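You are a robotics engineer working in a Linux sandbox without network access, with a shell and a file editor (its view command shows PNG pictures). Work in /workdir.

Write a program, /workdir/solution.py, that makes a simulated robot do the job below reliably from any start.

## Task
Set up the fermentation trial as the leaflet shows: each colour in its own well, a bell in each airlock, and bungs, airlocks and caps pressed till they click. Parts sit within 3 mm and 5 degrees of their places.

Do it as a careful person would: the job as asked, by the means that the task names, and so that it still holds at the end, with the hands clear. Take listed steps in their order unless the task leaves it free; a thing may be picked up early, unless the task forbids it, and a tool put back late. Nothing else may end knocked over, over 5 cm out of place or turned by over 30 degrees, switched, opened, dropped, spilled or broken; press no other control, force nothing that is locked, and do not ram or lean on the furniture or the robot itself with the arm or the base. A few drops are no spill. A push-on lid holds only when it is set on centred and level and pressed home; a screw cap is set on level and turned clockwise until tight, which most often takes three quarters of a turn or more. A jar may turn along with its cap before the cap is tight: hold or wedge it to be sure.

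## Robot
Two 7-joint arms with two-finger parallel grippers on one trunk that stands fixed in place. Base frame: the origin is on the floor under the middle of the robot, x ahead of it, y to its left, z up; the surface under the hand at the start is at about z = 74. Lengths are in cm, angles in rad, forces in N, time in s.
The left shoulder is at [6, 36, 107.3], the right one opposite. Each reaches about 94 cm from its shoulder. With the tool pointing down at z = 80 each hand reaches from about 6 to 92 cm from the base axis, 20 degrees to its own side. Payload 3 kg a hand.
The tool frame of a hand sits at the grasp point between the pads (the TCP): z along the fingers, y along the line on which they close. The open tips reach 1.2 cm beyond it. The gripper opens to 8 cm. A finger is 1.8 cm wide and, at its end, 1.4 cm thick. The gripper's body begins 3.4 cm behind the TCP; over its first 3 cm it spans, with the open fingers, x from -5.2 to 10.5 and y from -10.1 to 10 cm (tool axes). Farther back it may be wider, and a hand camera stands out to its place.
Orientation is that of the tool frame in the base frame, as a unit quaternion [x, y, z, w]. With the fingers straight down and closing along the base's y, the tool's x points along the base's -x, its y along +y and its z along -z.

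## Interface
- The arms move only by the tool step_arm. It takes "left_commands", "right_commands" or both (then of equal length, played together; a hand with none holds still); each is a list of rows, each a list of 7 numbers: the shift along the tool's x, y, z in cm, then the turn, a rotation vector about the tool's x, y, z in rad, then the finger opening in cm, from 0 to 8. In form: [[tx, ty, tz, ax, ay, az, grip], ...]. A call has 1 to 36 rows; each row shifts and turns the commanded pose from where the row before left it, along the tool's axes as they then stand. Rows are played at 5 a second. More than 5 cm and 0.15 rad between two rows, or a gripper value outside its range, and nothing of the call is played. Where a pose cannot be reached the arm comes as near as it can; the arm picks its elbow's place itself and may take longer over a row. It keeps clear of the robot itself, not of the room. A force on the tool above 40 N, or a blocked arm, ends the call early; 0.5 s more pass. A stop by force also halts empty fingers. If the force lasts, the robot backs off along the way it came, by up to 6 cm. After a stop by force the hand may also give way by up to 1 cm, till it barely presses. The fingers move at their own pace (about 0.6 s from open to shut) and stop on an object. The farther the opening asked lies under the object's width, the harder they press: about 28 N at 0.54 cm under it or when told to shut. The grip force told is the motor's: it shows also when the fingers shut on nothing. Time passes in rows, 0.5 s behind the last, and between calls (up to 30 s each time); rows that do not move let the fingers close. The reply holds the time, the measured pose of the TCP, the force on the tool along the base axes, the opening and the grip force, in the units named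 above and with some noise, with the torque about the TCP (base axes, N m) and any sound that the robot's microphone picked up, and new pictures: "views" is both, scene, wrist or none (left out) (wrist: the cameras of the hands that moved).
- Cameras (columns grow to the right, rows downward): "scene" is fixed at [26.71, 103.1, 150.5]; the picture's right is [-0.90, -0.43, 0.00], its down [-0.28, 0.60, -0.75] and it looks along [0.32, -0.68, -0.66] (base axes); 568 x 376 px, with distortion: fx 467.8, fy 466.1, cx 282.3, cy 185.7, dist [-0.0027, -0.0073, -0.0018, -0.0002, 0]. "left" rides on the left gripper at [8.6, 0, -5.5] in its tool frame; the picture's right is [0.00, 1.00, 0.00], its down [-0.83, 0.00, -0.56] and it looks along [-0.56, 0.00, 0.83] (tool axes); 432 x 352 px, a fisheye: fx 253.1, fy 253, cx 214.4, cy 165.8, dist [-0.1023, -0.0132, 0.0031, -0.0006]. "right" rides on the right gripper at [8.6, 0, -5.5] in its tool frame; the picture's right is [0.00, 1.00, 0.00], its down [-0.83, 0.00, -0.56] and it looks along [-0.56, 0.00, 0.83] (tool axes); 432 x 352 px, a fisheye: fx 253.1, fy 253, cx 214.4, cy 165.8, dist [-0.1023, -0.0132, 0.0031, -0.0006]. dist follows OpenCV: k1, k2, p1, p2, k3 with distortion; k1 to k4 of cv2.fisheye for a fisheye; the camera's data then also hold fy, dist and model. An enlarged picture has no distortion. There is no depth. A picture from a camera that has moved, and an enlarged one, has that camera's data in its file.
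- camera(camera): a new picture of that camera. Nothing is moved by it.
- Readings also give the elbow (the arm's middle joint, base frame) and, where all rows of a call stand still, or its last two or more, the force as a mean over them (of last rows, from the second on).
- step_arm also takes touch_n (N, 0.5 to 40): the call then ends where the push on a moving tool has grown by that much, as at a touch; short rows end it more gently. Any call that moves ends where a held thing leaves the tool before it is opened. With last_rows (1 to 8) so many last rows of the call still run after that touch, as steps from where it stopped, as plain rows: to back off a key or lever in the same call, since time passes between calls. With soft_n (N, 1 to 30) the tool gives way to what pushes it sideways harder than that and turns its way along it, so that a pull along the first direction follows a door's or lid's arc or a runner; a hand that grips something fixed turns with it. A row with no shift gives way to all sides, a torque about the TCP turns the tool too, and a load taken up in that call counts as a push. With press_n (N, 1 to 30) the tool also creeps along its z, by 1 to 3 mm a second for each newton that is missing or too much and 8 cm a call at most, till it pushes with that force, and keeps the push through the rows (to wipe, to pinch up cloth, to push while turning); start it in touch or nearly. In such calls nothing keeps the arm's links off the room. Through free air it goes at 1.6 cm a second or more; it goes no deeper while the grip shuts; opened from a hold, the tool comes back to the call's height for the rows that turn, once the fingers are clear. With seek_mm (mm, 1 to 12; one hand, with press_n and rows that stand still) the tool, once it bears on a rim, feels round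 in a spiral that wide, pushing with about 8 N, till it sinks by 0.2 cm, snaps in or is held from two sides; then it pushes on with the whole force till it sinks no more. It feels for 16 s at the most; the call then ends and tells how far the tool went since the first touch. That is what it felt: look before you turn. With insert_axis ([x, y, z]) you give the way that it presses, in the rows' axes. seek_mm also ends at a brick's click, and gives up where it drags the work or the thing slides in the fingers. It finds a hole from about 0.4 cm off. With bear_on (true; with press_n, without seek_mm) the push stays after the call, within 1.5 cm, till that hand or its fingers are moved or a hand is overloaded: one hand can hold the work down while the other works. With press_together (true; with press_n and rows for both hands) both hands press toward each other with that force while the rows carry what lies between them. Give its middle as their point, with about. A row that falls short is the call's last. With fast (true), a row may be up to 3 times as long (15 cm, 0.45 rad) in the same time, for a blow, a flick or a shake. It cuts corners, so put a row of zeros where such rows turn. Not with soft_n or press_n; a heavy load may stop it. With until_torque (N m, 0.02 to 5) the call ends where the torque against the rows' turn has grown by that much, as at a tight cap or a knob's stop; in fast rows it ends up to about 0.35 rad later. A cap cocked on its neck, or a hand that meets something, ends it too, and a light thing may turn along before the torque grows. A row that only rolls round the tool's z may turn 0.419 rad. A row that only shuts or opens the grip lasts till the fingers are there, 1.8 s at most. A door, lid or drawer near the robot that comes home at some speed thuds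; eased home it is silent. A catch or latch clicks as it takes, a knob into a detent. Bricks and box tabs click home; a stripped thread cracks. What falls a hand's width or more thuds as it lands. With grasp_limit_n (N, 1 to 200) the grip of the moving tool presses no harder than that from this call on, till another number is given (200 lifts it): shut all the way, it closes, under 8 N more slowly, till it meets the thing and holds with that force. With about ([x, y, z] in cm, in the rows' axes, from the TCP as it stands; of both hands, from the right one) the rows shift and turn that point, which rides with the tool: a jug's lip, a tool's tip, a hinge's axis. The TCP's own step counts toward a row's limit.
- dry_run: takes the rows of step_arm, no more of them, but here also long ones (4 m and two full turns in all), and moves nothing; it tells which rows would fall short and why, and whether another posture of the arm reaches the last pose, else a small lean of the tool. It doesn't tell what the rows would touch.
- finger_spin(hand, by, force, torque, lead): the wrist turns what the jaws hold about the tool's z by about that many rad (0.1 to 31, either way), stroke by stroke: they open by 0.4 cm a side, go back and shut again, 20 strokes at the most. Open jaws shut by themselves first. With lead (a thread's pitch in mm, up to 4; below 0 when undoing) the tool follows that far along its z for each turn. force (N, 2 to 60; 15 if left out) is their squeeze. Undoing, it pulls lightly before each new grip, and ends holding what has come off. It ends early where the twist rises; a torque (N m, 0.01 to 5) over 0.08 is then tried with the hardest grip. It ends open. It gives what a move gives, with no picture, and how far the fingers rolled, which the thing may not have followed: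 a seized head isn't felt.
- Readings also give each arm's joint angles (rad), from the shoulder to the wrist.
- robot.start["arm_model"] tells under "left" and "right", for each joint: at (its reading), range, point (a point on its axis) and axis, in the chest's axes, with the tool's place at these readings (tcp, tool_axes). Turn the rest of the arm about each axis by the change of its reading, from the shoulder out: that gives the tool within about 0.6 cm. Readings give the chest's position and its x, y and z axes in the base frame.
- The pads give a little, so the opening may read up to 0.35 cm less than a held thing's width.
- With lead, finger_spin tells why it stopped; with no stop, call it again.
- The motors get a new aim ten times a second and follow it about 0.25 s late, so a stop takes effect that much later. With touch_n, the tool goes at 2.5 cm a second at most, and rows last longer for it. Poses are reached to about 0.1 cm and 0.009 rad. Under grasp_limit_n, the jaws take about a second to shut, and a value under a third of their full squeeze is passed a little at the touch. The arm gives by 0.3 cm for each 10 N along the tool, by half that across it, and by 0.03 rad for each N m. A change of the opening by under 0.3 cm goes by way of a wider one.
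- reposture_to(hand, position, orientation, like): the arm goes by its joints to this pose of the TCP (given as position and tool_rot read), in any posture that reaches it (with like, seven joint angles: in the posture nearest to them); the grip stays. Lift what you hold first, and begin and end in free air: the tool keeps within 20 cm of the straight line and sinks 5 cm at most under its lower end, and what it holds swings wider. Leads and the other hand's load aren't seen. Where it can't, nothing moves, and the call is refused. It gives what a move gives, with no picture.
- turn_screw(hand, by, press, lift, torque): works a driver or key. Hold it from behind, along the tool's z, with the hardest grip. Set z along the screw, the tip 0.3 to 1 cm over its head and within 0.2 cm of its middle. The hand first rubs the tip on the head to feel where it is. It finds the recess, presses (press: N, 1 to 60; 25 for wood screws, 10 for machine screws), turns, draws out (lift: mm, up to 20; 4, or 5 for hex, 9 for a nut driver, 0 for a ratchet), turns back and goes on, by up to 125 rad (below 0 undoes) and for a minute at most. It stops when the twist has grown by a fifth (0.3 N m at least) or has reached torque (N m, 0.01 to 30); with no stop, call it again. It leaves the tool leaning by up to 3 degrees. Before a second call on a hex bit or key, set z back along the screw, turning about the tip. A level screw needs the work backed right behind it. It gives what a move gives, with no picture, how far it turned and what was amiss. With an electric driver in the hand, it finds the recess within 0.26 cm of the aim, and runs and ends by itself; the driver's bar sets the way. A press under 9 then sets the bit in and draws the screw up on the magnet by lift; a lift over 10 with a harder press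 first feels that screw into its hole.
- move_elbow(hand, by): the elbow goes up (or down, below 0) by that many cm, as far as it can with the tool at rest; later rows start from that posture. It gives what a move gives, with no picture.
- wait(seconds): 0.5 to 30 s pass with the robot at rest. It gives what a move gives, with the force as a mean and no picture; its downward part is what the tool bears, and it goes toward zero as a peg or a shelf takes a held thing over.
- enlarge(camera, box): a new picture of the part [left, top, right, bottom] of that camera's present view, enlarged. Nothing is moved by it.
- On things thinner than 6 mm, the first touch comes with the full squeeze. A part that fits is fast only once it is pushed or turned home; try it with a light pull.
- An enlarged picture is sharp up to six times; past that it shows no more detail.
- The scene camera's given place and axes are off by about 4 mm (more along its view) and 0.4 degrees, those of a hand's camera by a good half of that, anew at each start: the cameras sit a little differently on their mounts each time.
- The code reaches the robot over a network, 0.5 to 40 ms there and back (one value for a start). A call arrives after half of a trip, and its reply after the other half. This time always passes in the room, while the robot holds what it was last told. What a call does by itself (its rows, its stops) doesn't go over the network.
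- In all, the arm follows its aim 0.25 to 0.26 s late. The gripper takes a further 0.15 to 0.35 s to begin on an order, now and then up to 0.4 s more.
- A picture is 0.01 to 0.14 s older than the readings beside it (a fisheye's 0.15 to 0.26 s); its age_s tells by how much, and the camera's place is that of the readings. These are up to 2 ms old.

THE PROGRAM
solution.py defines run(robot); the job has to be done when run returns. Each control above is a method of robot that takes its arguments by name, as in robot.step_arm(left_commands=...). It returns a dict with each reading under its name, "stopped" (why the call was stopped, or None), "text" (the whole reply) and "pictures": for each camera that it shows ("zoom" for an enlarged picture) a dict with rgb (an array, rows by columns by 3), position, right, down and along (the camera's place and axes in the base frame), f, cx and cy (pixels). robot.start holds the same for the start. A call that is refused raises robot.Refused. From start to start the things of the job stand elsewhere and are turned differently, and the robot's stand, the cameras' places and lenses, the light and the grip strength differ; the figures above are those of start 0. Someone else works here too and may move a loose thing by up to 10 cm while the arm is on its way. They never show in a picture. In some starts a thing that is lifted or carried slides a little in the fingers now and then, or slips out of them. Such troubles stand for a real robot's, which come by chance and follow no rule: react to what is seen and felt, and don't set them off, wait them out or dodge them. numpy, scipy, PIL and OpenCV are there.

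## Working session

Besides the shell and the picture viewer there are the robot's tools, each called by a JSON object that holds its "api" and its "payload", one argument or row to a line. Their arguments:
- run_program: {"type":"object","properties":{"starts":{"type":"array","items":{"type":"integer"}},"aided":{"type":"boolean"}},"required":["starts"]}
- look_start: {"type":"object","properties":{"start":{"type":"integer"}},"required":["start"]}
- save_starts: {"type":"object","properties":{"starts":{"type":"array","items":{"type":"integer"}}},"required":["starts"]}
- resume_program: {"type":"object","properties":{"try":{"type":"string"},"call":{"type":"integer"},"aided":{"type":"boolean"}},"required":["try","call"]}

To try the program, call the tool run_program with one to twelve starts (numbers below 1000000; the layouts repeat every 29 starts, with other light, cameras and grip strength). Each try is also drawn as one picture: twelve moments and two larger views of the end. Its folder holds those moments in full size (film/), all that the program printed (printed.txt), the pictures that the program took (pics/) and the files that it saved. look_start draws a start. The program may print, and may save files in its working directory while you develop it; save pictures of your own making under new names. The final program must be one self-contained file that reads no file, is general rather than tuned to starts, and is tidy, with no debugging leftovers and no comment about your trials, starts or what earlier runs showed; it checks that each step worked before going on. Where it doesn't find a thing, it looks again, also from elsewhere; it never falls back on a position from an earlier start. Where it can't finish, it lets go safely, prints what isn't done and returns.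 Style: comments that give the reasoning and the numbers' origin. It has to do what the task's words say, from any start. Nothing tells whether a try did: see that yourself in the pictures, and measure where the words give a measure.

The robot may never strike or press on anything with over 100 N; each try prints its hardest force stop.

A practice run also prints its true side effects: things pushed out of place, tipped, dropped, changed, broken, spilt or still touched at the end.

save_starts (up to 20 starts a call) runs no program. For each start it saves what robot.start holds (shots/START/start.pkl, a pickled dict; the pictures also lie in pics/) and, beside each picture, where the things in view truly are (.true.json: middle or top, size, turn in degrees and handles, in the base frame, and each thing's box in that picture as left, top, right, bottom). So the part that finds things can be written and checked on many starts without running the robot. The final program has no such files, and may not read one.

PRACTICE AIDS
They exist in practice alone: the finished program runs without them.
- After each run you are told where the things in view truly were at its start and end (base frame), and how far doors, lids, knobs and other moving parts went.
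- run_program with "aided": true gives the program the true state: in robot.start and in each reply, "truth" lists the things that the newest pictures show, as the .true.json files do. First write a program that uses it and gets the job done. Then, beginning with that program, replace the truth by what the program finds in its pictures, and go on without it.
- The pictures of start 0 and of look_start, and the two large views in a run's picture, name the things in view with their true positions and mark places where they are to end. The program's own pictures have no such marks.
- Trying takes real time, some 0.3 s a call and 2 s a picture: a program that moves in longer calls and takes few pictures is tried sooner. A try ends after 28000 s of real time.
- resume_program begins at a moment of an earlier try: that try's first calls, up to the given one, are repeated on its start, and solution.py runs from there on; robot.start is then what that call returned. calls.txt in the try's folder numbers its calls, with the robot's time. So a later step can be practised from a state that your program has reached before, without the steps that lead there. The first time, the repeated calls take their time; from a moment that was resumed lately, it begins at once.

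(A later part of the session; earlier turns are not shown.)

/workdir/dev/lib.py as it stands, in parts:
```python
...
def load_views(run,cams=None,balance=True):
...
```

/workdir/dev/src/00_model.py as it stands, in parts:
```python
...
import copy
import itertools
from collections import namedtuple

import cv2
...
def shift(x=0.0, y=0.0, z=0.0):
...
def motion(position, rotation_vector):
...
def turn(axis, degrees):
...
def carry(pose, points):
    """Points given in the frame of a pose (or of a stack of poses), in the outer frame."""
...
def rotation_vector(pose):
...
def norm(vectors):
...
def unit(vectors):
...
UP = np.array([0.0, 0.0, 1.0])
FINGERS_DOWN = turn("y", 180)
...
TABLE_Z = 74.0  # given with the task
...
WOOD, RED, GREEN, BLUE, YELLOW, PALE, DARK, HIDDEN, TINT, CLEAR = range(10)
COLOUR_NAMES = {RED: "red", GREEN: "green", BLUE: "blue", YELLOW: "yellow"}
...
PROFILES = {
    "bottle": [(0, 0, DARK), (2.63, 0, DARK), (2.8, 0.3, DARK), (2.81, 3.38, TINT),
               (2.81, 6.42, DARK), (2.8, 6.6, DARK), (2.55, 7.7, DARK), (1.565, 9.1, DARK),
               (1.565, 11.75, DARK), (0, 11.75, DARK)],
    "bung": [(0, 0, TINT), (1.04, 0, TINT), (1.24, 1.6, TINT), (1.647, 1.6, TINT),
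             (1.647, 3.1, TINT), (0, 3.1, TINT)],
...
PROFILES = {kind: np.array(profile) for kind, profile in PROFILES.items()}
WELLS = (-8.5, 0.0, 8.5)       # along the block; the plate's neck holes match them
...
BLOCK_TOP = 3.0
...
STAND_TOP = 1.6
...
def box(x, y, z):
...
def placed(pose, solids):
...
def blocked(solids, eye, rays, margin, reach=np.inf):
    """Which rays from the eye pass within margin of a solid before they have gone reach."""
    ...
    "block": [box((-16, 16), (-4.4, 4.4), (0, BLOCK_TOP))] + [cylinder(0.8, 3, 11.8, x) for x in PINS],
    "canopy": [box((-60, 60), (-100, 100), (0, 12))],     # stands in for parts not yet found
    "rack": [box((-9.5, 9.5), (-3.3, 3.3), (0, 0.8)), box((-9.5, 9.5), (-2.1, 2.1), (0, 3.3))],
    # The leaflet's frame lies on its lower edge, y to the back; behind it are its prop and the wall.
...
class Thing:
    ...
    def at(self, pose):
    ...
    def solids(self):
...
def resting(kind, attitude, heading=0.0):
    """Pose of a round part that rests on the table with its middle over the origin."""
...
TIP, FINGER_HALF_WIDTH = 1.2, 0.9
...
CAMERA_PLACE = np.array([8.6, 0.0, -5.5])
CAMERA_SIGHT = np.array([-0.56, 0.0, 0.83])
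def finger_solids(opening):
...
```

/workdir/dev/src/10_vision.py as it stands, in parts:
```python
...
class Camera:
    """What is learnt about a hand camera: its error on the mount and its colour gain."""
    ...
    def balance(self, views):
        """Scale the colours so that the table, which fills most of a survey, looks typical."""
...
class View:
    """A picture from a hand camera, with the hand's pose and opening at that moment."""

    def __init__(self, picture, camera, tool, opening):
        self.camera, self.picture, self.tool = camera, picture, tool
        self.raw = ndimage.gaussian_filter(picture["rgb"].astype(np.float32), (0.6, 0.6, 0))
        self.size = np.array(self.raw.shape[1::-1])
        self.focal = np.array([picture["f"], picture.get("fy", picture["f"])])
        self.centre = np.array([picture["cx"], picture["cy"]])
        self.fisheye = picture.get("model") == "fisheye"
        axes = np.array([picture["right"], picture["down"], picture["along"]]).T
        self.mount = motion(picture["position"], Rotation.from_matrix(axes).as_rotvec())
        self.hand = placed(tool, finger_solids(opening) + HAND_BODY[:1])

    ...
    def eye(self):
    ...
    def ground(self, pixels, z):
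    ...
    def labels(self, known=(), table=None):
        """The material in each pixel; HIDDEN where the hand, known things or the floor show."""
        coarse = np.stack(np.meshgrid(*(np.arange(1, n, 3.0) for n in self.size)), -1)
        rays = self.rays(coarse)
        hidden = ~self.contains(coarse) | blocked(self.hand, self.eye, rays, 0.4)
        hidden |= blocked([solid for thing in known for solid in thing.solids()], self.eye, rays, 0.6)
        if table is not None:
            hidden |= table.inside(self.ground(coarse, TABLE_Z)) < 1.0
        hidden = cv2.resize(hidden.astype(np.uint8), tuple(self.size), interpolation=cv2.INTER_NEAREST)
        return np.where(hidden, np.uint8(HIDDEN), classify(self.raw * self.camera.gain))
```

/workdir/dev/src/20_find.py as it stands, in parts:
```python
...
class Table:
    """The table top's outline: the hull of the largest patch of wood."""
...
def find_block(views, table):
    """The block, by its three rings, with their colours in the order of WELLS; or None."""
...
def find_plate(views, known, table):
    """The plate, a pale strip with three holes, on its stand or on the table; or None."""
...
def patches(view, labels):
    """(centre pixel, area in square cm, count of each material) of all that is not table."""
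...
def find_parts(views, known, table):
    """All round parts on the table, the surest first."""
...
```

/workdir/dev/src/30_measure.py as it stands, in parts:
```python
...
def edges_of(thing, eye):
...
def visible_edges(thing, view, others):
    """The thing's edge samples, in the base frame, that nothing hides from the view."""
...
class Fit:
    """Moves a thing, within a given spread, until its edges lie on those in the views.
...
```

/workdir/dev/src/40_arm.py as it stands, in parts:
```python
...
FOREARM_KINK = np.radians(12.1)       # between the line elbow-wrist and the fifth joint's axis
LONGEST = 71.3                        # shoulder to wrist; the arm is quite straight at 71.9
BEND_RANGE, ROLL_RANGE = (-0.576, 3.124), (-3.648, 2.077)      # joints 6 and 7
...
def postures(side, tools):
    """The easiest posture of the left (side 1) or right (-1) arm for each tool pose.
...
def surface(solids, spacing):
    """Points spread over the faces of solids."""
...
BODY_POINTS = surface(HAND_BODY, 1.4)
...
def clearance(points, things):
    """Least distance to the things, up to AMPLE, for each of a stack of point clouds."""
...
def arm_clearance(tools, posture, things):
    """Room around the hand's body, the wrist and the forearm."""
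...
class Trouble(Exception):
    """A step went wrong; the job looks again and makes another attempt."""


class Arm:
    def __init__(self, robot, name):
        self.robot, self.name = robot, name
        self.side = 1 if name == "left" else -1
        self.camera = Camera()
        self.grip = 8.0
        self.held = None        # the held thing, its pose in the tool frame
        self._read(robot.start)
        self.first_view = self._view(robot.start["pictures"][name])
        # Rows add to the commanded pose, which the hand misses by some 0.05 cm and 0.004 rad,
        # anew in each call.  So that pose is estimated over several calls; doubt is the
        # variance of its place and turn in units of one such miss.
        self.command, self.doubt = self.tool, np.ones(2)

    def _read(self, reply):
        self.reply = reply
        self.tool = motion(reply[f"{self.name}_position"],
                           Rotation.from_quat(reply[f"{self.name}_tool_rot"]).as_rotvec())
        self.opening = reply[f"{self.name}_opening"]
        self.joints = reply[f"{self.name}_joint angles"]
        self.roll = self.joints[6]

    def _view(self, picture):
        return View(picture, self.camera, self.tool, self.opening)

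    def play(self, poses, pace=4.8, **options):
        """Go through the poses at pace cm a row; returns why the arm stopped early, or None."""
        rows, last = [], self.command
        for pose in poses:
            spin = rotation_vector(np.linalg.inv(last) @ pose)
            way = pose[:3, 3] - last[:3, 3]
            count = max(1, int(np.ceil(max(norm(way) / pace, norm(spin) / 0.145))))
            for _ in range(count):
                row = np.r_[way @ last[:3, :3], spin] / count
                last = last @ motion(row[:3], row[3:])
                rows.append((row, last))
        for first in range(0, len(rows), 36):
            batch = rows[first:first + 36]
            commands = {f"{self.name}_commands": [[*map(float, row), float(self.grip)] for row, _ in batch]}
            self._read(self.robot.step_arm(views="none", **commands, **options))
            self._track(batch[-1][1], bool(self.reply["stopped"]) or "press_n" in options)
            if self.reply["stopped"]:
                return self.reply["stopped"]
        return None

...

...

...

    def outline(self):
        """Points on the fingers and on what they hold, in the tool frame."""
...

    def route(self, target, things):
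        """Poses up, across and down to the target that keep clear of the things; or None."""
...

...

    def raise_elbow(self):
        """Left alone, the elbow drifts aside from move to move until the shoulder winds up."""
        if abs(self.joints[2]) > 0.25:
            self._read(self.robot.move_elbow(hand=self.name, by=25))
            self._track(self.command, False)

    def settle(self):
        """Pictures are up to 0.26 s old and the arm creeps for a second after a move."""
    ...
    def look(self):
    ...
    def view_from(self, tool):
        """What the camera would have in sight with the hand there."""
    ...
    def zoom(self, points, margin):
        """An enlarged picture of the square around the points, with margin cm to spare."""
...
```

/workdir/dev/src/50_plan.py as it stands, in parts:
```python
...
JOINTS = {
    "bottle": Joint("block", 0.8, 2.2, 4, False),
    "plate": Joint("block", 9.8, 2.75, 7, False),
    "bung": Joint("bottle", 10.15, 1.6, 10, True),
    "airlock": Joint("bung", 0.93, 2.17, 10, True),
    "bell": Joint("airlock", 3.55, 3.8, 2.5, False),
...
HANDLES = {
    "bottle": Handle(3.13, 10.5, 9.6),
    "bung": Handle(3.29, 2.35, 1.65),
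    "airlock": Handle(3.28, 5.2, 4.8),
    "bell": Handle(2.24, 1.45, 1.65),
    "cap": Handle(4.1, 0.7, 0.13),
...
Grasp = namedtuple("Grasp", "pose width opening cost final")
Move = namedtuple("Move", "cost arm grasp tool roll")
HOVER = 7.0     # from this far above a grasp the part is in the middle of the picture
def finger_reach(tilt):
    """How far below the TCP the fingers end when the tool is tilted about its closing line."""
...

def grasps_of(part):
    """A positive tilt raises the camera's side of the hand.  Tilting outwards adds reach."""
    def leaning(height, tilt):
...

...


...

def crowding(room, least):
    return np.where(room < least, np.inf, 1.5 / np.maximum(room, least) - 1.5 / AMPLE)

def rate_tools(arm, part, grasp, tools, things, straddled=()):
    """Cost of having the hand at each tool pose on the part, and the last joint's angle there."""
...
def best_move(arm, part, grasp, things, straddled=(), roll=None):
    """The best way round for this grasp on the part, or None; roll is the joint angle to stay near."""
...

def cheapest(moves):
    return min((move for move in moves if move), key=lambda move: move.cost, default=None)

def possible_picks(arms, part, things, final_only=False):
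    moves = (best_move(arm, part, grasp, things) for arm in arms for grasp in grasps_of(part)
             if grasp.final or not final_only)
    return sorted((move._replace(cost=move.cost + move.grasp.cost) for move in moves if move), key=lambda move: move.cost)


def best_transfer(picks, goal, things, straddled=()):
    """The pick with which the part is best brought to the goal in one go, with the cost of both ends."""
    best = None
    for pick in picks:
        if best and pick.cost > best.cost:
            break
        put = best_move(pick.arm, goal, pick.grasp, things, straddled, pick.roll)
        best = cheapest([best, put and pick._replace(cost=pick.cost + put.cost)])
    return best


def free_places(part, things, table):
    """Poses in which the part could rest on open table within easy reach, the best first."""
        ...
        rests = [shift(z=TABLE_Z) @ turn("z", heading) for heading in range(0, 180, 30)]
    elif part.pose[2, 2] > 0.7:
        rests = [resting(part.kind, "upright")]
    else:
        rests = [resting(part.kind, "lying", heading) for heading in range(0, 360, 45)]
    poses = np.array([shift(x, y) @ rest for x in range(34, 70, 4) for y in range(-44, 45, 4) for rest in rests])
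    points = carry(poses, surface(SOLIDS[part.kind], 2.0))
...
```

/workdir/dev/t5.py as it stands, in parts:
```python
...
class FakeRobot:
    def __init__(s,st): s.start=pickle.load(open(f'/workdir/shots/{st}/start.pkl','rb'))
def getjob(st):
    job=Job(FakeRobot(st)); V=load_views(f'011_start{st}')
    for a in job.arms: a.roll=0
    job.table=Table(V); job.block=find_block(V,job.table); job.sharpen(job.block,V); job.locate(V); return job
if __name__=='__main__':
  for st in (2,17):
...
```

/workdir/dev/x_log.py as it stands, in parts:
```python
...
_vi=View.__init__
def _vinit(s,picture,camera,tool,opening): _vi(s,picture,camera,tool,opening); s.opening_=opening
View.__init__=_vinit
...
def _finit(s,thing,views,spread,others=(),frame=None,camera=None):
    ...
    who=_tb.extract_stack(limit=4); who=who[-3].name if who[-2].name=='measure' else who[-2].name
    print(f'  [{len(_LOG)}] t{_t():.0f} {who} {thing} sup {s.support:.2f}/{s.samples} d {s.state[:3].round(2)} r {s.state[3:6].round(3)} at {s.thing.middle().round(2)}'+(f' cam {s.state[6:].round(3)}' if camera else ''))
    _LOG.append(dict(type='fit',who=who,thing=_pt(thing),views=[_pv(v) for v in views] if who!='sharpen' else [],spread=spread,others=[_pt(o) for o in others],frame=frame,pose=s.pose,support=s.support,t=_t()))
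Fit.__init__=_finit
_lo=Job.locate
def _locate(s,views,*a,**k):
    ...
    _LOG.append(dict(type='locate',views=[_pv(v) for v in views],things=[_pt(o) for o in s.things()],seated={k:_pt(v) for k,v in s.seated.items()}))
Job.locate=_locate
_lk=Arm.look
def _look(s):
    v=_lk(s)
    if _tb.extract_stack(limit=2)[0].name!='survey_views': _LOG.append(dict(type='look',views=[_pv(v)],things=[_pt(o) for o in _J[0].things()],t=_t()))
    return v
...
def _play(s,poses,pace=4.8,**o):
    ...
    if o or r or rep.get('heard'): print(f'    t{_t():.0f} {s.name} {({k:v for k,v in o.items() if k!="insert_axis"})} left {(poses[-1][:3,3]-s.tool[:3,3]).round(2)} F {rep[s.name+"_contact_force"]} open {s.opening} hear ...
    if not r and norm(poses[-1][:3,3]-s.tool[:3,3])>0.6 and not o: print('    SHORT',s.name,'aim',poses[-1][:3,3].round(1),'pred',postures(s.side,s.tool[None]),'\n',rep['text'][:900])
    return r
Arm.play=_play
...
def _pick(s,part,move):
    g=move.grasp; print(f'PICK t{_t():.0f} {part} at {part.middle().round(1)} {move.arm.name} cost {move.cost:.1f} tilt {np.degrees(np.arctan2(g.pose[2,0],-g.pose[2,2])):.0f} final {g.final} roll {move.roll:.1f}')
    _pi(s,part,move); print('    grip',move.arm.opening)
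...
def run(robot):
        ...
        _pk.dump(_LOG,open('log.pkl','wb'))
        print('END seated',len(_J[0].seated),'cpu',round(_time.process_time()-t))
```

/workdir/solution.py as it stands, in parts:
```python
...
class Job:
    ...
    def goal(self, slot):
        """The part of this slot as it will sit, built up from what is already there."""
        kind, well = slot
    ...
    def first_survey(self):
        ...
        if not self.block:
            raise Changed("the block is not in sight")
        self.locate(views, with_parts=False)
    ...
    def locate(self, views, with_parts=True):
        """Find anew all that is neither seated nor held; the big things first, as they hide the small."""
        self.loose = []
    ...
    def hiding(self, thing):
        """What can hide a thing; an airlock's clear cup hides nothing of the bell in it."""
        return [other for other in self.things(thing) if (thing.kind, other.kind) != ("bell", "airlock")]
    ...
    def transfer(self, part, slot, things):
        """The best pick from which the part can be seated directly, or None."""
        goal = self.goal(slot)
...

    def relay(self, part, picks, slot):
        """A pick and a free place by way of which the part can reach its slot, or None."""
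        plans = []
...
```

View /workdir/pics/s.png

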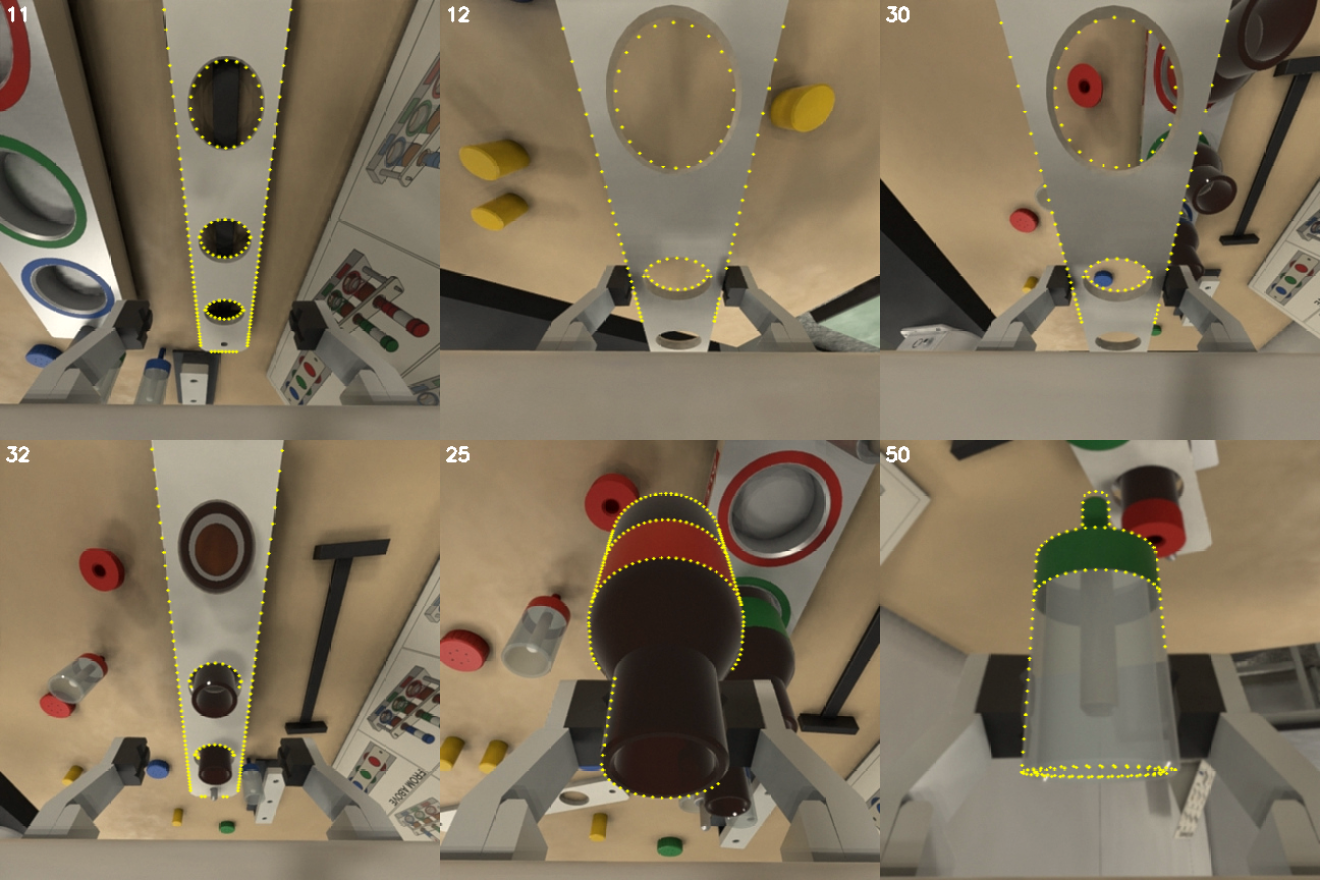

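```bash
cd /workdir/dev; python - <<'E'
p='src/50_plan.py'; s=open(p).read()
a=s.index('def grasps_of(part):'); b=s.index('def crowding(')
s=s[:a]+'''def leaning(height, tilt, short=0.0):
    """A tool pose on a part's axis, or short of it.  A positive tilt raises the camera's side."""
    return shift(x=np.sign(tilt) * short, z=height) @ turn("y", tilt) @ FINGERS_DOWN


def plate_grasps():
    grasps = [Grasp(leaning(0.08 + finger_reach(tilt), tilt), 5.5, 7.3, (tilt / 15) ** 2, True) for tilt in (0, 10, 20)]
    # With a finger in a neck hole the hand can lean outwards and stays narrow across the
    # plate; that serves to fetch it from afar or from beside the block.
    for x, width, cost in ((4.25, 5.0, 1.0), (13.0, 5.4, 3.5)):
        for side, tilt in itertools.product((-1, 1), range(-20, 46, 5)):
            pose = shift(x=side * x) @ turn("z", 90) @ leaning(0.08 + finger_reach(tilt), tilt, abs(tilt) / 120)
            grasps.append(Grasp(pose, width, width + 1.5, cost + (tilt / 25) ** 2, False))
    return grasps


def grasps_of(part):
    """Tilting outwards and gripping with the very tips both add reach."""
    if part.kind == "plate":
        return plate_grasps()
    width, middle, lowest = HANDLES[part.kind]
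    # A part that lies on the table is also too low for the fingers to reach past its axis.
    # With the camera's side lowered, the picture tells less about depth.
    grasps = [Grasp(leaning(lowest + finger_reach(tilt), tilt, short), width, width + 1.7,
                    (tilt / 30) ** 2 + 0.4 * (tilt < 0) + 3 * short, True)
              for tilt in range(-70, 71, 5) for short, least in ((0, 0), (0.45, 25), (0.85, 50)) if abs(tilt) >= least]
    if part.pose[2, 2] < 0.7:       # these serve to turn it over on the table
        for side, tilt, short in itertools.product((-1, 1), range(75, 151, 15), (0, 0.45)):
            height = min(middle, part.height() - 0.1 - finger_reach(180 - tilt)) if tilt > 90 else middle
            grasps.append(Grasp(leaning(height, side * tilt, short), width, width + 1.7, 1 + ((tilt - 90) / 40) ** 2 + short, False))
    return grasps


def spins_of(part):
    """The turns about its own axis that leave a part as it is."""
    angles = np.radians(np.arange(0, 360, 180 if part.kind == "plate" else 6))
    return np.array([motion((0, 0, 0), angle * UP) for angle in angles])


'''+s[b:]
a=s.index('def possible_picks('); b=s.index('def best_transfer(')
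s=s[:a]+'''def possible_picks(arms, part, things, final_only=False):
    """Ways to pick the part up, the best first; those far worse than an arm's best are left out."""
    grasps = sorted((grasp for grasp in grasps_of(part) if grasp.final or not final_only), key=lambda grasp: grasp.cost)
    picks = []
    for arm in arms:
        best = np.inf
        for grasp in grasps:
            move = grasp.cost < best + (2.5 if part.pose[2, 2] > 0.7 else 8) and best_move(arm, part, grasp, things)
            if move:
                picks.append(move._replace(cost=move.cost + grasp.cost))
                best = min(best, picks[-1].cost)
    return sorted(picks, key=lambda move: move.cost)


'''+s[b:]
s=s.replace("""    elif part.pose[2, 2] > 0.7:
        rests = [resting(part.kind, "upright")]
    else:
        rests = [resting(part.kind, "lying", heading) for heading in range(0, 360, 45)]
""","""    elif part.pose[2, 2] > 0.7:
        rests = [resting(part.kind, "upright")]
    else:
        rests = [resting(part.kind, "lying", heading) for heading in range(0, 360, 45)]
""")
open(p,'w').write(s)

p='src/40_arm.py'; s=open(p).read()
s=s.replace("LONGEST = 71.3 ","LONGEST = 71.6 ")
a=s.index('class Arm:'); b=s.index('    def outline(self):')
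s=s[:a]+'''class Arm:
    def __init__(self, robot, name):
        self.robot, self.name = robot, name
        self.side = 1 if name == "left" else -1
        self.camera = Camera()
        self.grip = 8.0
        self.held = None        # the held thing, its pose in the tool frame
        self.grasp = None       # how it was taken
        self.sounds = []        # what was heard during this arm's moves
        self._read(robot.start)
        self.first_view = self._view(robot.start["pictures"][name])
        # Rows add to the commanded pose, which the hand misses by some 0.05 cm and 0.004 rad,
        # anew in each call.  So that pose is estimated over several calls; doubt is the
        # variance of its place and turn in units of one such miss.
        self.command, self.doubt = self.tool, np.ones(2)

    def _read(self, reply):
        self.reply = reply
        self.tool = motion(reply[f"{self.name}_position"],
                           Rotation.from_quat(reply[f"{self.name}_tool_rot"]).as_rotvec())
        self.opening = reply[f"{self.name}_opening"]
        self.joints = reply[f"{self.name}_joint angles"]
        self.roll = self.joints[6]
        self.sounds += re.findall(r"\\w+", reply.get("heard") or "")

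    def _view(self, picture):
        load = placed(self.tool, self.held.solids()) if self.held else []
        return View(picture, self.camera, self.tool, self.opening, load)

    def play(self, poses, pace=4.8, **options):
        """Go through the poses at pace cm a row; returns why the arm stopped early, or None."""
        rows, last = [], self.command
        for pose in poses:
            spin = rotation_vector(np.linalg.inv(last) @ pose)
            way = pose[:3, 3] - last[:3, 3]
            count = max(1, int(np.ceil(max(norm(way) / pace, norm(spin) / 0.145))))
            for _ in range(count):
                row = np.r_[way @ last[:3, :3], spin] / count
                last = last @ motion(row[:3], row[3:])
                rows.append((row, last))
        for first in range(0, len(rows), 36):
            batch = rows[first:first + 36]
            commands = {f"{self.name}_commands": [[*map(float, row), float(self.grip)] for row, _ in batch]}
            self._read(self.robot.step_arm(views="none", **commands, **options))
            self._track(batch[-1][1], bool(self.reply["stopped"]) or "press_n" in options)
            if self.reply["stopped"]:
                return self.reply["stopped"]
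        return None

    def _track(self, aimed, interrupted):
        travel = norm(aimed[:3, 3] - self.command[:3, 3])
        self.doubt = self.doubt + [0.05 + self.doubt[1] * (travel / 12) ** 2, 0.05]
        miss = np.linalg.inv(aimed) @ self.tool
        if interrupted or norm(miss[:3, 3]) > 0.5 or norm(rotation_vector(miss)) > 0.03:
            # Under load the hand gives, so only the next reading in free air can be trusted.
            self.command, self.doubt = self.tool, np.full(2, 30.0)
            return
        gain = self.doubt / (self.doubt + 1)
        self.command = aimed @ motion(gain[0] * miss[:3, 3], gain[1] * rotation_vector(miss))
        self.doubt = gain

    def move(self, *poses, **options):
        """A move that nothing should stop."""
        stopped = self.play(poses, **options)
        if stopped or norm(self.tool[:3, 3] - poses[-1][:3, 3]) > 1.0:
            raise Trouble(f"the {self.name} arm stopped short")

    def rise(self, height):
        return self.play([shift(z=height) @ self.command], pace=1.5)

    def set_grip(self, opening):
        self.grip = min(opening, 8.0)
        self.play([self.command])

    def holding(self):
        """Whether the part is still between the fingers."""
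        return self.opening > self.grasp.width - 0.9

    def load(self):
        """The held part in the base frame."""
        return self.held.at(self.tool @ self.held.pose)

    def clicked(self):
        """A joint snaps as it takes and pops when it comes apart again."""
        return [sound for sound in self.sounds if sound in ("snap", "pop")][-1:] == ["snap"]

'''+s[b:]
s=s.replace("""        if abs(self.joints[2]) > 0.25:
""","""        if abs(self.joints[2]) > 0.4:       # the third joint is at 0 with the elbow on top
""")
open(p,'w').write(s)

p='src/10_vision.py'; s=open(p).read()
s=s.replace('''with the hand's pose and opening at that moment."""

    def __init__(self, picture, camera, tool, opening):
        self.camera, self.picture, self.tool = camera, picture, tool
''','''with the hand's pose, opening and load at that moment."""

    def __init__(self, picture, camera, tool, opening, load=()):
        self.camera, self.picture, self.tool, self.load = camera, picture, tool, list(load)
''')
s=s.replace("blocked([solid for thing in known for solid in thing.solids()], self.eye, rays, 0.6)","blocked(self.load + [solid for thing in known for solid in thing.solids()], self.eye, rays, 0.6)")
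open(p,'w').write(s)
p='src/00_model.py'; s=open(p).read()
s=s.replace("import itertools\n","import itertools\nimport re\n")
s=s.replace('''    "canopy": [box((-60, 60), (-100, 100), (0, 12))],     # stands in for parts not yet found
''','''    "canopy": [box((0, 130), (-110, 110), (-20, 0))],     # all below a level, as if it were full
''')
open(p,'w').write(s)
E
cat > src/55_scene.py <<'E'


# ---------------------------------------------------------------- what is where

# A slot is a kind of part and the well that it belongs to; STEPS lists them in the leaflet's
# order.  The middle well comes first, while the hand still has room on both sides of it.
STEPS = [[(kind, well) for well in ((1,) if kind == "plate" else (1, 0, 2))] for kind in JOINTS]
SLOTS = [slot for step in STEPS for slot in step]


class Scene:
    """What is known about the table, and the plans that follow from it."""

    def __init__(self, arms):
        self.arms = arms
        self.table = self.block = None
        self.fixtures = {}      # by kind: things that only have to be kept clear of
        self.loose = []         # parts on the table
        self.seated = {}        # parts in place, by slot
        self.complete = False   # whether the loose parts have been looked for

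    def things(self, *but):
        every = [self.block, *self.fixtures.values(), *self.loose, *self.seated.values()]
        return [thing for thing in every if thing and thing not in but]

    def ceiling(self):
        """The level that the tallest loose part reaches, wherever it may have been put meanwhile."""
        tops = [surface(part.solids(), 5.0)[:, 2].max() for part in self.loose]
        return max(tops + [TABLE_Z if self.complete else TABLE_Z + Thing("bottle").height()])

    def obstacles(self):
        return self.things() + [Thing("canopy", pose=shift(z=self.ceiling() - 0.8))]

    def hiding(self, thing):
        """What can hide a thing; an airlock's clear cup hides nothing of the bell in it."""
        return [other for other in self.things(thing) if (thing.kind, other.kind) != ("bell", "airlock")]

    def suits(self, part, slot):
        return part.kind == slot[0] and (part.kind in ("plate", "bell") or part.colour == self.block.rings[slot[1]])

    def slot_of(self, part):
        return next(slot for slot in SLOTS if slot not in self.seated and self.suits(part, slot))

    def name(self, slot):
        kind, well = slot
        if kind == "plate" or not self.block:
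            return f"the {kind}"
        return f"the {kind} of the {COLOUR_NAMES[self.block.rings[well]]} well"

    def base_of(self, slot):
        return self.seated.get((JOINTS[slot[0]].base, slot[1]), self.block)

    def goal(self, slot):
        """The part of this slot as it will sit, built up from what is already there."""
        kind, well = slot
        joint = JOINTS[kind]
        if joint.base == "block":
            origin = (self.block.pose @ shift(x=WELLS[well]))[:3, 3]
        else:
            below = (joint.base, well)
            origin = (self.seated.get(below) or self.goal(below)).pose[:3, 3]
        heading = np.degrees(np.arctan2(self.block.pose[1, 0], self.block.pose[0, 0]))
        colour = {"plate": None, "bell": YELLOW}.get(kind, self.block.rings[well])
        return Thing(kind, colour, shift(*origin) @ shift(z=joint.height) @ turn("z", heading))

    # ------------------------------------------------------------ finding

    def sharpen(self, thing, views):
        """Improve on the rough place of a big thing that rests level."""
        fit = Fit(thing, views, [0.6, 0.6, 0, 0, 0, 0.03], self.things(thing))
        if fit.support > 0.4:
            thing.pose = fit.pose
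        return fit.support > 0.4

    def locate_block(self, views):
        """Find the block, or follow it and all that it carries if it has been moved."""
        before = self.block and self.block.pose
        if self.block and self.sharpen(self.block, views):
            found = self.block
        else:
            found = find_block(views, self.table)
            if not found:
                raise Changed("the block is not in sight")
            self.block = self.block or found
            self.block.pose = found.pose if found.rings == self.block.rings else found.pose @ turn("z", 180)
            self.sharpen(self.block, views)
        for part in self.seated.values():
            part.pose = self.block.pose @ np.linalg.inv(before) @ part.pose

    def count(self, part):
        """How many parts like this one are accounted for."""
        every = self.things() + [arm.held for arm in self.arms if arm.held]
        return sum((other.kind, other.colour) == (part.kind, part.colour) for other in every)

    def locate_big_things(self, views):
        self.loose, self.complete = [], False
        self.locate_block(views)
        if not self.count(Thing("plate")):
            plate = find_plate(views, [self.block, *self.seated.values()], self.table)
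            if plate:
                self.sharpen(plate, views)
                self.loose.append(plate)
                if plate.pose[2, 3] > TABLE_Z + STAND_TOP / 2:
                    self.fixtures["stand"] = Thing("stand", pose=shift(z=-STAND_TOP) @ plate.pose)
        for kind, find in (("leaflet", find_leaflet), ("rack", find_rack)):
            thing = find(views, self.things(self.fixtures.get(kind), self.fixtures.get("rack")), self.table)
            if thing:
                self.fixtures[kind] = thing
                self.sharpen(thing, views)

    def locate(self, views):
        """Find anew all that is neither seated nor held; the big things first, as they hide the small."""
        self.locate_big_things(views)
        for part in find_parts(views, self.things(), self.table):
            if self.count(part) < (3 if part.kind == "bell" else 1):
                self.loose.append(part)
        self.complete = True

    # ------------------------------------------------------------ planning

    def at_turn_of(self, slot, part):
        """The other things as they will stand when the slot's turn has come."""
        earlier = [other for step in STEPS[:list(JOINTS).index(slot[0])] for other in step if other not in self.seated]
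        gone = [part] + [loose for loose in self.loose if any(self.suits(loose, other) for other in earlier)]
        return self.things(*gone) + [self.goal(other) for other in earlier]

    def release_pose(self, slot, grasp):
        """Where the part is let go: in its seat, but a bell with the fingers just over the airlock's rim."""
        goal = self.goal(slot)
        if goal.kind == "bell":
            lowest = carry(grasp.pose, surface(finger_solids(grasp.width), 2.0))[:, 2].min()
            goal.pose = shift(z=JOINTS["bell"].entry + 0.15 - lowest) @ goal.pose
        return goal

    def seat_move(self, arm, slot, grasp, things, roll=None):
        """Where the hand has to be to seat a part with this grasp; None if it cannot be."""
        goal = self.release_pose(slot, grasp)
        below = [thing for thing in things if thing.kind in PROFILES and goal.kind != "plate"
                 and norm((thing.pose - goal.pose)[:2, 3]) < 1]
        return best_move(arm, goal, grasp, things, below, roll) if grasp.final else None

    def transfer(self, part, slot, things):
        """The best pick from which the part can be seated directly, or None."""
        return best_transfer(possible_picks(self.arms, part, things, final_only=True),
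                             lambda pick: self.seat_move(pick.arm, slot, pick.grasp, things, pick.roll))

    def relay(self, part, picks, slot):
        """A pick and a free place by way of which the part can reach its slot, or None."""
        things, plans = self.things(part), []
        for count, rest in enumerate(free_places(part, things, self.table)[:80]):
            if len(plans) > 4:
                break
            there = best_transfer(picks, lambda pick: best_move(pick.arm, rest, pick.grasp, things, roll=pick.roll))
            onward = there and self.transfer(rest, slot, self.at_turn_of(slot, part))
            if onward:
                plans.append((there.cost + onward.cost + 0.05 * count, there, rest))
        return min(plans, key=lambda plan: plan[0])[1:] if plans else None
E
python - <<'E'
p='/workdir/dev/src/50_plan.py'; s=open(p).read()
a=s.index('def best_transfer('); b=s.index('def free_places(')
s=s[:a]+'''def best_transfer(picks, put_for):
    """The best pick for which put_for finds a move to put the part down, with the cost of both."""
    best = None
    for pick in picks:
        if best and pick.cost > best.cost:
            break
        put = put_for(pick)
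        if put and not (best and best.cost < pick.cost + put.cost):
            best = pick._replace(cost=pick.cost + put.cost)
    return best


'''+s[b:]
a=s.index('def cheapest('); b=s.index('def possible_picks(')
s=s[:a]+s[b:]
open(p,'w').write(s)
p='/workdir/dev/src/40_arm.py'; s=open(p).read()
s=s.replace('''    """A step went wrong; the job looks again and makes another attempt."""
''','''    """A step went wrong; the job gets the hands clear and makes another attempt."""


class Changed(Trouble):
    """The table is no longer as it was last seen, so the job looks it over first."""
''')
open(p,'w').write(s)
E
cat > src/60_job.py <<'E'


# ---------------------------------------------------------------- the job

ATTEMPTS = 10           # for each step of the leaflet
SURVEY_Z = 108.0        # clears the leaflet, which is the tallest thing


class Job:
    def __init__(self, robot):
        self.arms = [Arm(robot, "left"), Arm(robot, "right")]
        self.scene = Scene(self.arms)
        self.uncalibrated = list(self.arms)
        self.surveys = 0
        self.oddities = []      # places where a picture showed something that is no part

    # ------------------------------------------------------------ looking

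    def park(self, arm):
        """Out of the other arm's way, and of its camera's."""
        home = shift(40, 54 * arm.side, 112) @ FINGERS_DOWN
        if norm(arm.tool[:3, 3] - home[:3, 3]) > 2:
            arm.travel(home, self.scene.obstacles())

    def engage(self, arm):
        for other in self.arms:
            if other is not arm:
                self.park(other)

    def tour(self, arm, tools, take):
        """A picture from each of the poses that the arm can get to."""
        self.engage(arm)
        views = []
        for tool in tools:
            if arm.route(tool, self.scene.obstacles()):
                arm.travel(tool, self.scene.obstacles(), grip=None if arm.held else 8.0)
                arm.settle()
                views.append(take())
        return views

    def survey_views(self):
        """Pictures of the whole table; every other survey looks from other places and sides."""
        again = self.surveys % 2
        self.surveys += 1
        views = []
        for arm, lanes in zip(self.arms, ((52, 18), (-38, -8))):
            stations = [(36, 0, 0), (56, 0, 0), (74, 0, -15)]      # x, heading and tilt
            if again:
                stations = [(46, 0, 0), (64, 120 * arm.side, 20), (76, 120 * arm.side, 20)]
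            tools = [shift(x, lane + 6 * again * arm.side, SURVEY_Z) @ turn("z", heading) @ leaning(0, tilt)
                     for lane, order in zip(lanes, (stations, stations[::-1])) for x, heading, tilt in order]
            views += self.tour(arm, tools, arm.look)
        return views

    def calibrate(self, arm):
        """Find the camera's error on its mount from views of the block's rings from all sides."""
        block = self.scene.block
        tools = np.array([block.pose @ turn("z", spin) @ leaning(BLOCK_TOP, tilt) @ shift(*(-CAMERA_PLACE - far * CAMERA_SIGHT))
                          for spin in range(0, 360, 15) for tilt, far in ((-20, 34), (0, 26), (25, 24), (50, 26))])
        posture = postures(arm.side, tools)
        usable = (posture.strain < 1.5) & (arm_clearance(tools, posture, self.scene.obstacles()) > 2.5)
        tools, rolls = tools[usable], posture.roll[usable]
        chosen = [np.abs(rolls).argmin()]
        while len(chosen) < 6:      # each as unlike the others as can be
            chosen.append(np.min([norm(rotation_vector(np.linalg.inv(tools[i]) @ tools)) for i in chosen], 0).argmax())
        rings = carry(block.pose, edges_of(block, None)[:, :3])
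        views = self.tour(arm, tools[sorted(chosen, key=lambda i: rolls[i])], lambda: arm.zoom(rings, 1.0))
        fit = Fit(block, views, [0.5, 0.5, 0.1, 0.002, 0.002, 0.03], camera=arm.camera)
        if len(views) < 4 or fit.support < 0.8:
            arm.camera.correction = np.eye(4)
            raise Changed(f"the {arm.name} camera could not be calibrated on the block")
        block.pose = fit.pose

    def survey(self):
        scene = self.scene
        views = self.survey_views()
        if self.uncalibrated:
            for arm in self.arms:
                arm.camera.balance([view for view in views if view.camera is arm.camera])
            scene.table = Table(views)
            scene.locate_big_things(views)
            while self.uncalibrated:
                self.calibrate(self.uncalibrated[-1])
                self.uncalibrated.pop()
        scene.locate(views)

    def check_surroundings(self, arm):
        """Raise Changed if the hand camera shows something where the table should be bare."""
        view = arm.look()
        for centre, _, counts in patches(view, view.labels(self.scene.things(), self.scene.table)):
            place = view.ground(centre, TABLE_Z)
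            shadow = counts[DARK] > 0.7 * counts.sum()
            if not shadow and norm(place - arm.tool[:3, 3]) < 35 and all(norm(place - old) > 4 for old in self.oddities):
                self.oddities.append(place)
                raise Changed(f"something unknown lies near {place[:2].round()}")

    def measure(self, arm, thing, spread, others, frame=None, near=None):
        """Fit a thing in an enlarged picture of it, or of its edges within near = (point, distance)."""
        points = visible_edges(thing, arm.view_from(arm.tool), others)[:, :3]
        if near:
            points = points[norm(points - near[0]) < near[1]]
        if len(points) < 8:
            points = thing.middle()[None]
        return Fit(thing, [arm.zoom(points, 0.4 + 1.5 * max(spread[:3]))], spread, others, frame)

    def measure_held(self, arm):
        """Parts can slide between the pads, and swing about the line on which they close.

        Returns whether the part is held so differently that the plan has to be made anew.
        """
        snug, slack = [0.15, 0.1, 0.15, 0.005, 0.02, 0.005], [0.5, 0.1, 0.5, 0.005, 0.09, 0.005]
        fit = self.measure(arm, arm.load(), snug, [], arm.tool)
        slid = Fit(arm.load(), fit.views, slack, frame=arm.tool)
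        if slid.support > fit.support + 0.08:
            fit = slid
        if fit.support < 0.65:
            views = [arm.look()]
            swung = [Fit(arm.held.at(arm.tool @ turn("y", angle) @ arm.held.pose), views, slack, frame=arm.tool)
                     for angle in range(-90, 91, 10)]
            rough = max(swung, key=lambda fit: fit.support * min(fit.samples, 60))
            fit = max(fit, self.measure(arm, rough.thing, snug, [], arm.tool), key=lambda fit: fit.support)
        if fit.support < 0.45:
            raise Trouble(f"the {arm.held} cannot be made out in the fingers")
        change = np.linalg.inv(arm.load().pose) @ fit.pose
        arm.held.pose = np.linalg.inv(arm.tool) @ fit.pose
        return norm(change[:3, 3]) > 0.8 or norm(rotation_vector(change)) > 0.1

    # ------------------------------------------------------------ picking up and putting down

    def hover(self, arm, tool, grip=None):
        """Go to above a tool pose, still over all loose parts, and see that the way down is free."""
        self.engage(arm)
        lowest = carry(tool, np.vstack([arm.outline(), BODY_POINTS]))[:, 2].min()
        arm.travel(shift(z=max(HOVER, self.scene.ceiling() + 1 - lowest)) @ tool, self.scene.obstacles(), grip)
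        arm.settle()
        self.check_surroundings(arm)

    def pick(self, part, move):
        arm, grasp, others = move.arm, move.grasp, self.scene.things(part)
        self.hover(arm, move.tool, grasp.opening)
        twist = 0.03 if part.kind == "plate" else 0.15 * (abs(part.pose[2, 2]) < 0.7)
        fit = self.measure(arm, part, [0.5, 0.5, 0.03, 0.003, 0.003, twist], others)
        if fit.support < 0.55:
            raise Changed(f"the {part} is not where it was seen")
        tool = fit.pose @ np.linalg.inv(part.pose) @ move.tool
        part.pose = fit.pose
        if np.isinf(rate_tools(arm, part, grasp, (shift(z=0.05) @ tool)[None], others)[0][0]):
            raise Trouble(f"seen from close by, the {part} needs another grasp")
        arm.move(shift(z=HOVER - 1) @ tool, pace=2)
        if arm.play([tool], touch_n=4.5) and arm.tool[2, 3] > tool[2, 3] + 0.25:
            raise Changed(f"the hand touched something on its way down to the {part}")
        arm.set_grip(0.0)
        if not -0.5 < arm.opening - grasp.width < 0.4:
            shut = arm.opening
            arm.set_grip(grasp.opening)
            raise Changed(f"the fingers shut to {shut} cm on the {part}")
        self.scene.loose.remove(part)
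        # The fingers centre and square the part; along them it stays as it was.
        miss = np.linalg.inv(arm.tool) @ tool
        arm.held = part.at(motion(miss[:3, 3] * [1, 0, 1], rotation_vector(miss) * [0, 1, 0]) @ np.linalg.inv(tool) @ part.pose)
        arm.grasp = grasp
        if arm.rise(HOVER) or not arm.holding():
            raise Changed(f"the {part} did not come up with the hand")

    @staticmethod
    def held_grasp(arm):
        return arm.grasp._replace(pose=np.linalg.inv(arm.held.pose))

    @staticmethod
    def let_go(arm):
        arm.set_grip(arm.grasp.opening - 0.3)
        arm.held = None
        arm.rise(HOVER)

    def set_down(self, arm):
        """Put the held part on open table, from where it can be taken to its seat."""
        scene, part = self.scene, arm.load()
        # Fingers that end flush with the part may come down on the table with it.
        grasp = arm.grasp._replace(pose=np.linalg.inv(arm.held.pose))
        plan = scene.relay(part, [Move(0, arm, grasp, None, arm.roll)], scene.slot_of(part), 0.3)
        if not plan:
            raise Trouble(f"there is no place to put the {part} down")
        move = best_move(arm, plan[1].at(shift(z=0.3) @ plan[1].pose), grasp, scene.things())
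        rest = part.at(shift(z=-0.3) @ move.tool @ arm.held.pose)
        self.hover(arm, move.tool)
        if self.measure_held(arm):
            return
        tool = rest.pose @ np.linalg.inv(arm.held.pose)
        arm.move(shift(z=HOVER - 1) @ tool, shift(z=1.0) @ tool, pace=2)
        arm.play([shift(z=-0.5) @ tool], pace=0.15, touch_n=2)
        if arm.tool[2, 3] > tool[2, 3] + 0.5:
            raise Changed(f"the {part} met something over the table")
        self.let_go(arm)
        scene.loose.append(rest)

    # ------------------------------------------------------------ seating

    def sighting(self, arm, tool, base, near):
        """A pose close to tool from which the held part does not hide its seat."""
        aside = unit(tool[:3, 1] * [1, 1, 0])
        ahead = np.cross(UP, aside)
        steps = np.array([a * ahead + b * aside for a in (0, -3, 3, -6, 6) for b in (0, -4, 4, -7, 7)])
        tools = np.array([shift(*step) @ tool for step in steps])
        posture, things = postures(arm.side, tools), self.scene.things()
        room = np.minimum(arm_clearance(tools, posture, things), clearance(carry(tools, arm.outline()), things))
        merit = np.full(len(tools), -np.inf)
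        for i in np.flatnonzero(np.isfinite(posture.strain) & (room > 1.0)):
            hiding = self.scene.hiding(base) + [arm.held.at(tools[i] @ arm.held.pose)]
            points = visible_edges(base, arm.view_from(tools[i]), hiding)[:, :3]
            merit[i] = (norm(points - near[0]) < near[1]).sum() * (1 - 0.04 * norm(steps[i]))
        return tools[merit.argmax()]

    def seat(self, arm, slot, move):
        """Measure the held part and its seat with the same camera, so that its errors cancel, and join them."""
        scene = self.scene
        joint, base, goal = JOINTS[slot[0]], scene.base_of(slot), scene.goal(slot)
        near = (goal.pose[:3, 3] + joint.entry * UP, 30.0 if goal.kind == "plate" else 5.0)
        spin = np.linalg.inv(goal.pose) @ move.tool @ arm.held.pose
        spin[:3, 3] = 0
        # The block's pins stand higher than the wells' rims.
        height = max(joint.entry + 4, scene.ceiling() + 1 - goal.pose[2, 3])
        over = shift(z=height) @ goal.pose @ spin @ np.linalg.inv(arm.held.pose)
        self.engage(arm)
        arm.travel(self.sighting(arm, over, base, near), scene.obstacles())
        arm.settle()
        if self.measure_held(arm):
            return
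        fit = self.measure(arm, base, [0.15, 0.15, 0.02, 0.002, 0.002, 0.003 * (base is scene.block)],
                           scene.hiding(base) + [arm.load()], near=near)
        if fit.support < 0.4:
            raise Changed(f"the {base} is not where it was")
        base.pose = fit.pose
        self.lower(arm, slot, scene.release_pose(slot, self.held_grasp(arm)).pose @ spin @ np.linalg.inv(arm.held.pose))
        self.let_go(arm)
        self.confirm(arm, slot)

    def lower(self, arm, slot, tool):
        """Lower the held part by touch until it is home, which it is with the hand at tool."""
        joint = JOINTS[slot[0]]
        entry = 1.6 if slot[0] == "bell" else joint.entry
        arm.move(shift(z=max(arm.tool[2, 3] - tool[2, 3] - 1, entry + 2)) @ tool, shift(z=entry + 0.6) @ tool, pace=1.5)
        arm.sounds = []
        # The hand gives by up to 0.09 cm for each newton, so the aim lies that much beyond the seat.
        arm.play([shift(z=0 if slot[0] == "bell" else -0.3 - 0.1 * joint.push) @ tool], pace=0.2, touch_n=joint.push)

        def gap():
            return arm.tool[2, 3] - tool[2, 3]

        if not arm.clicked() and gap() > 0.25 and arm.holding():       # caught on an edge: feel for the opening
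            arm.play([arm.command] * 3, press_n=max(joint.push, 8), seek_mm=4, insert_axis=[*map(float, -arm.tool[2, :3])])
        for _ in range(2):
            if joint.clicks and not arm.clicked() and gap() < 0.6 and arm.holding():
                arm.play([shift(z=-3.0) @ arm.command], pace=0.15, touch_n=26)
        # A clicking part that is well in would drag its seat along; it is let go and pressed instead.
        allowed = entry - 0.6 if joint.clicks else 0.3
        if not arm.holding() or (not arm.clicked() and gap() > allowed):
            raise Trouble(f"{self.scene.name(slot)} did not go in; {gap():.1f} cm are missing")

    def inspect(self, arm, slot):
        """How far the part in this slot stands above its seat; None if none is seen there."""
        goal = self.scene.goal(slot)
        top = goal.middle() + goal.height() / 2 * UP
        arm.settle()
        fit = self.measure(arm, goal, [0.1, 0.1, 0.3, 0.01, 0.01, 0], self.scene.hiding(goal),
                           near=(top, 30.0 if goal.kind == "plate" else 6.0))
        # A bell shows only dimly through the airlock's wall.
        return fit.state[2] if fit.support > (0.25 if goal.kind == "bell" else 0.5) else None

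    def go_over(self, slot):
        """Bring a hand, its fingertips together, to above a slot's part; returns the move down onto it."""
        goal = self.scene.goal(slot)
        # At an opening of 1.2 cm the tips span an airlock's rim.
        grasp = Grasp(leaning(goal.height() + TIP, 0), 1.2, 1.2, 0, True)
        things = self.scene.things()
        moves = [best_move(arm, goal, grasp, things, things) for arm in self.arms if not arm.held]
        if not any(moves):
            raise Trouble(f"no hand can get over {self.scene.name(slot)}")
        move = min(filter(None, moves), key=lambda move: move.cost)
        self.engage(move.arm)
        move.arm.travel(shift(z=HOVER) @ move.tool, self.scene.obstacles() + [goal], grip=6.0)
        return move

    def press_home(self, slot):
        """Press on a part from above, harder than any joint needs; returns the arm that did it."""
        move = self.go_over(slot)
        arm = move.arm
        arm.set_grip(move.grasp.opening)
        arm.move(shift(z=2.0) @ move.tool, pace=1.5)
        arm.play([shift(z=-2.0) @ move.tool], pace=0.15, touch_n=26)
        arm.rise(HOVER)
        arm.set_grip(6.0)
        return arm

    def confirm(self, arm, slot):
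        """Count the slot as filled only if the part is seen there, and was heard or pressed home."""
        height = self.inspect(arm, slot)
        if height is not None and JOINTS[slot[0]].clicks and (height > 0.25 or not arm.clicked()):
            height = self.inspect(self.press_home(slot), slot)
        if height is None or height > 0.3:
            raise Changed(f"{self.scene.name(slot)} is not seen in its seat")
        self.scene.seated[slot] = self.scene.goal(slot)

    # ------------------------------------------------------------ deciding what to do

    def relocate(self, part):
        """Move a part to where it is easier to get at; returns whether there was a way to."""
        picks = possible_picks(self.arms, part, self.scene.things(part))
        plan = picks and self.scene.relay(part, picks, self.scene.slot_of(part))
        if plan:
            self.pick(part, plan[0])
            while plan[0].arm.held:
                self.set_down(plan[0].arm)
        return bool(plan)

    def clear_way_to(self, part):
        """Move aside a neighbour that hems the part in."""
        neighbours = sorted(self.scene.loose, key=lambda other: norm(other.middle() - part.middle()))[1:6]
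        for count in (1, 2, 3):
            for group in itertools.combinations(neighbours, count):
                if possible_picks(self.arms, part, self.scene.things(part, *group)):
                    return any(self.relocate(other) for other in group)
        return False

    def make_room(self):
        """Fetch now a part that the growing assembly would put out of reach; returns whether it did."""
        for part in self.scene.loose:
            slot = self.scene.slot_of(part)
            later = self.scene.at_turn_of(slot, part)
            if not self.scene.transfer(part, slot, later):
                blocked_later = not possible_picks(self.arms, part, later)
                if (part.kind == "plate" or blocked_later) and (self.relocate(part) or self.clear_way_to(part)):
                    return True
        return False

    def advance(self, slots):
        """One action towards filling one of these slots."""
        scene = self.scene
        for arm in self.arms:
            if arm.held:
                for slot in slots:
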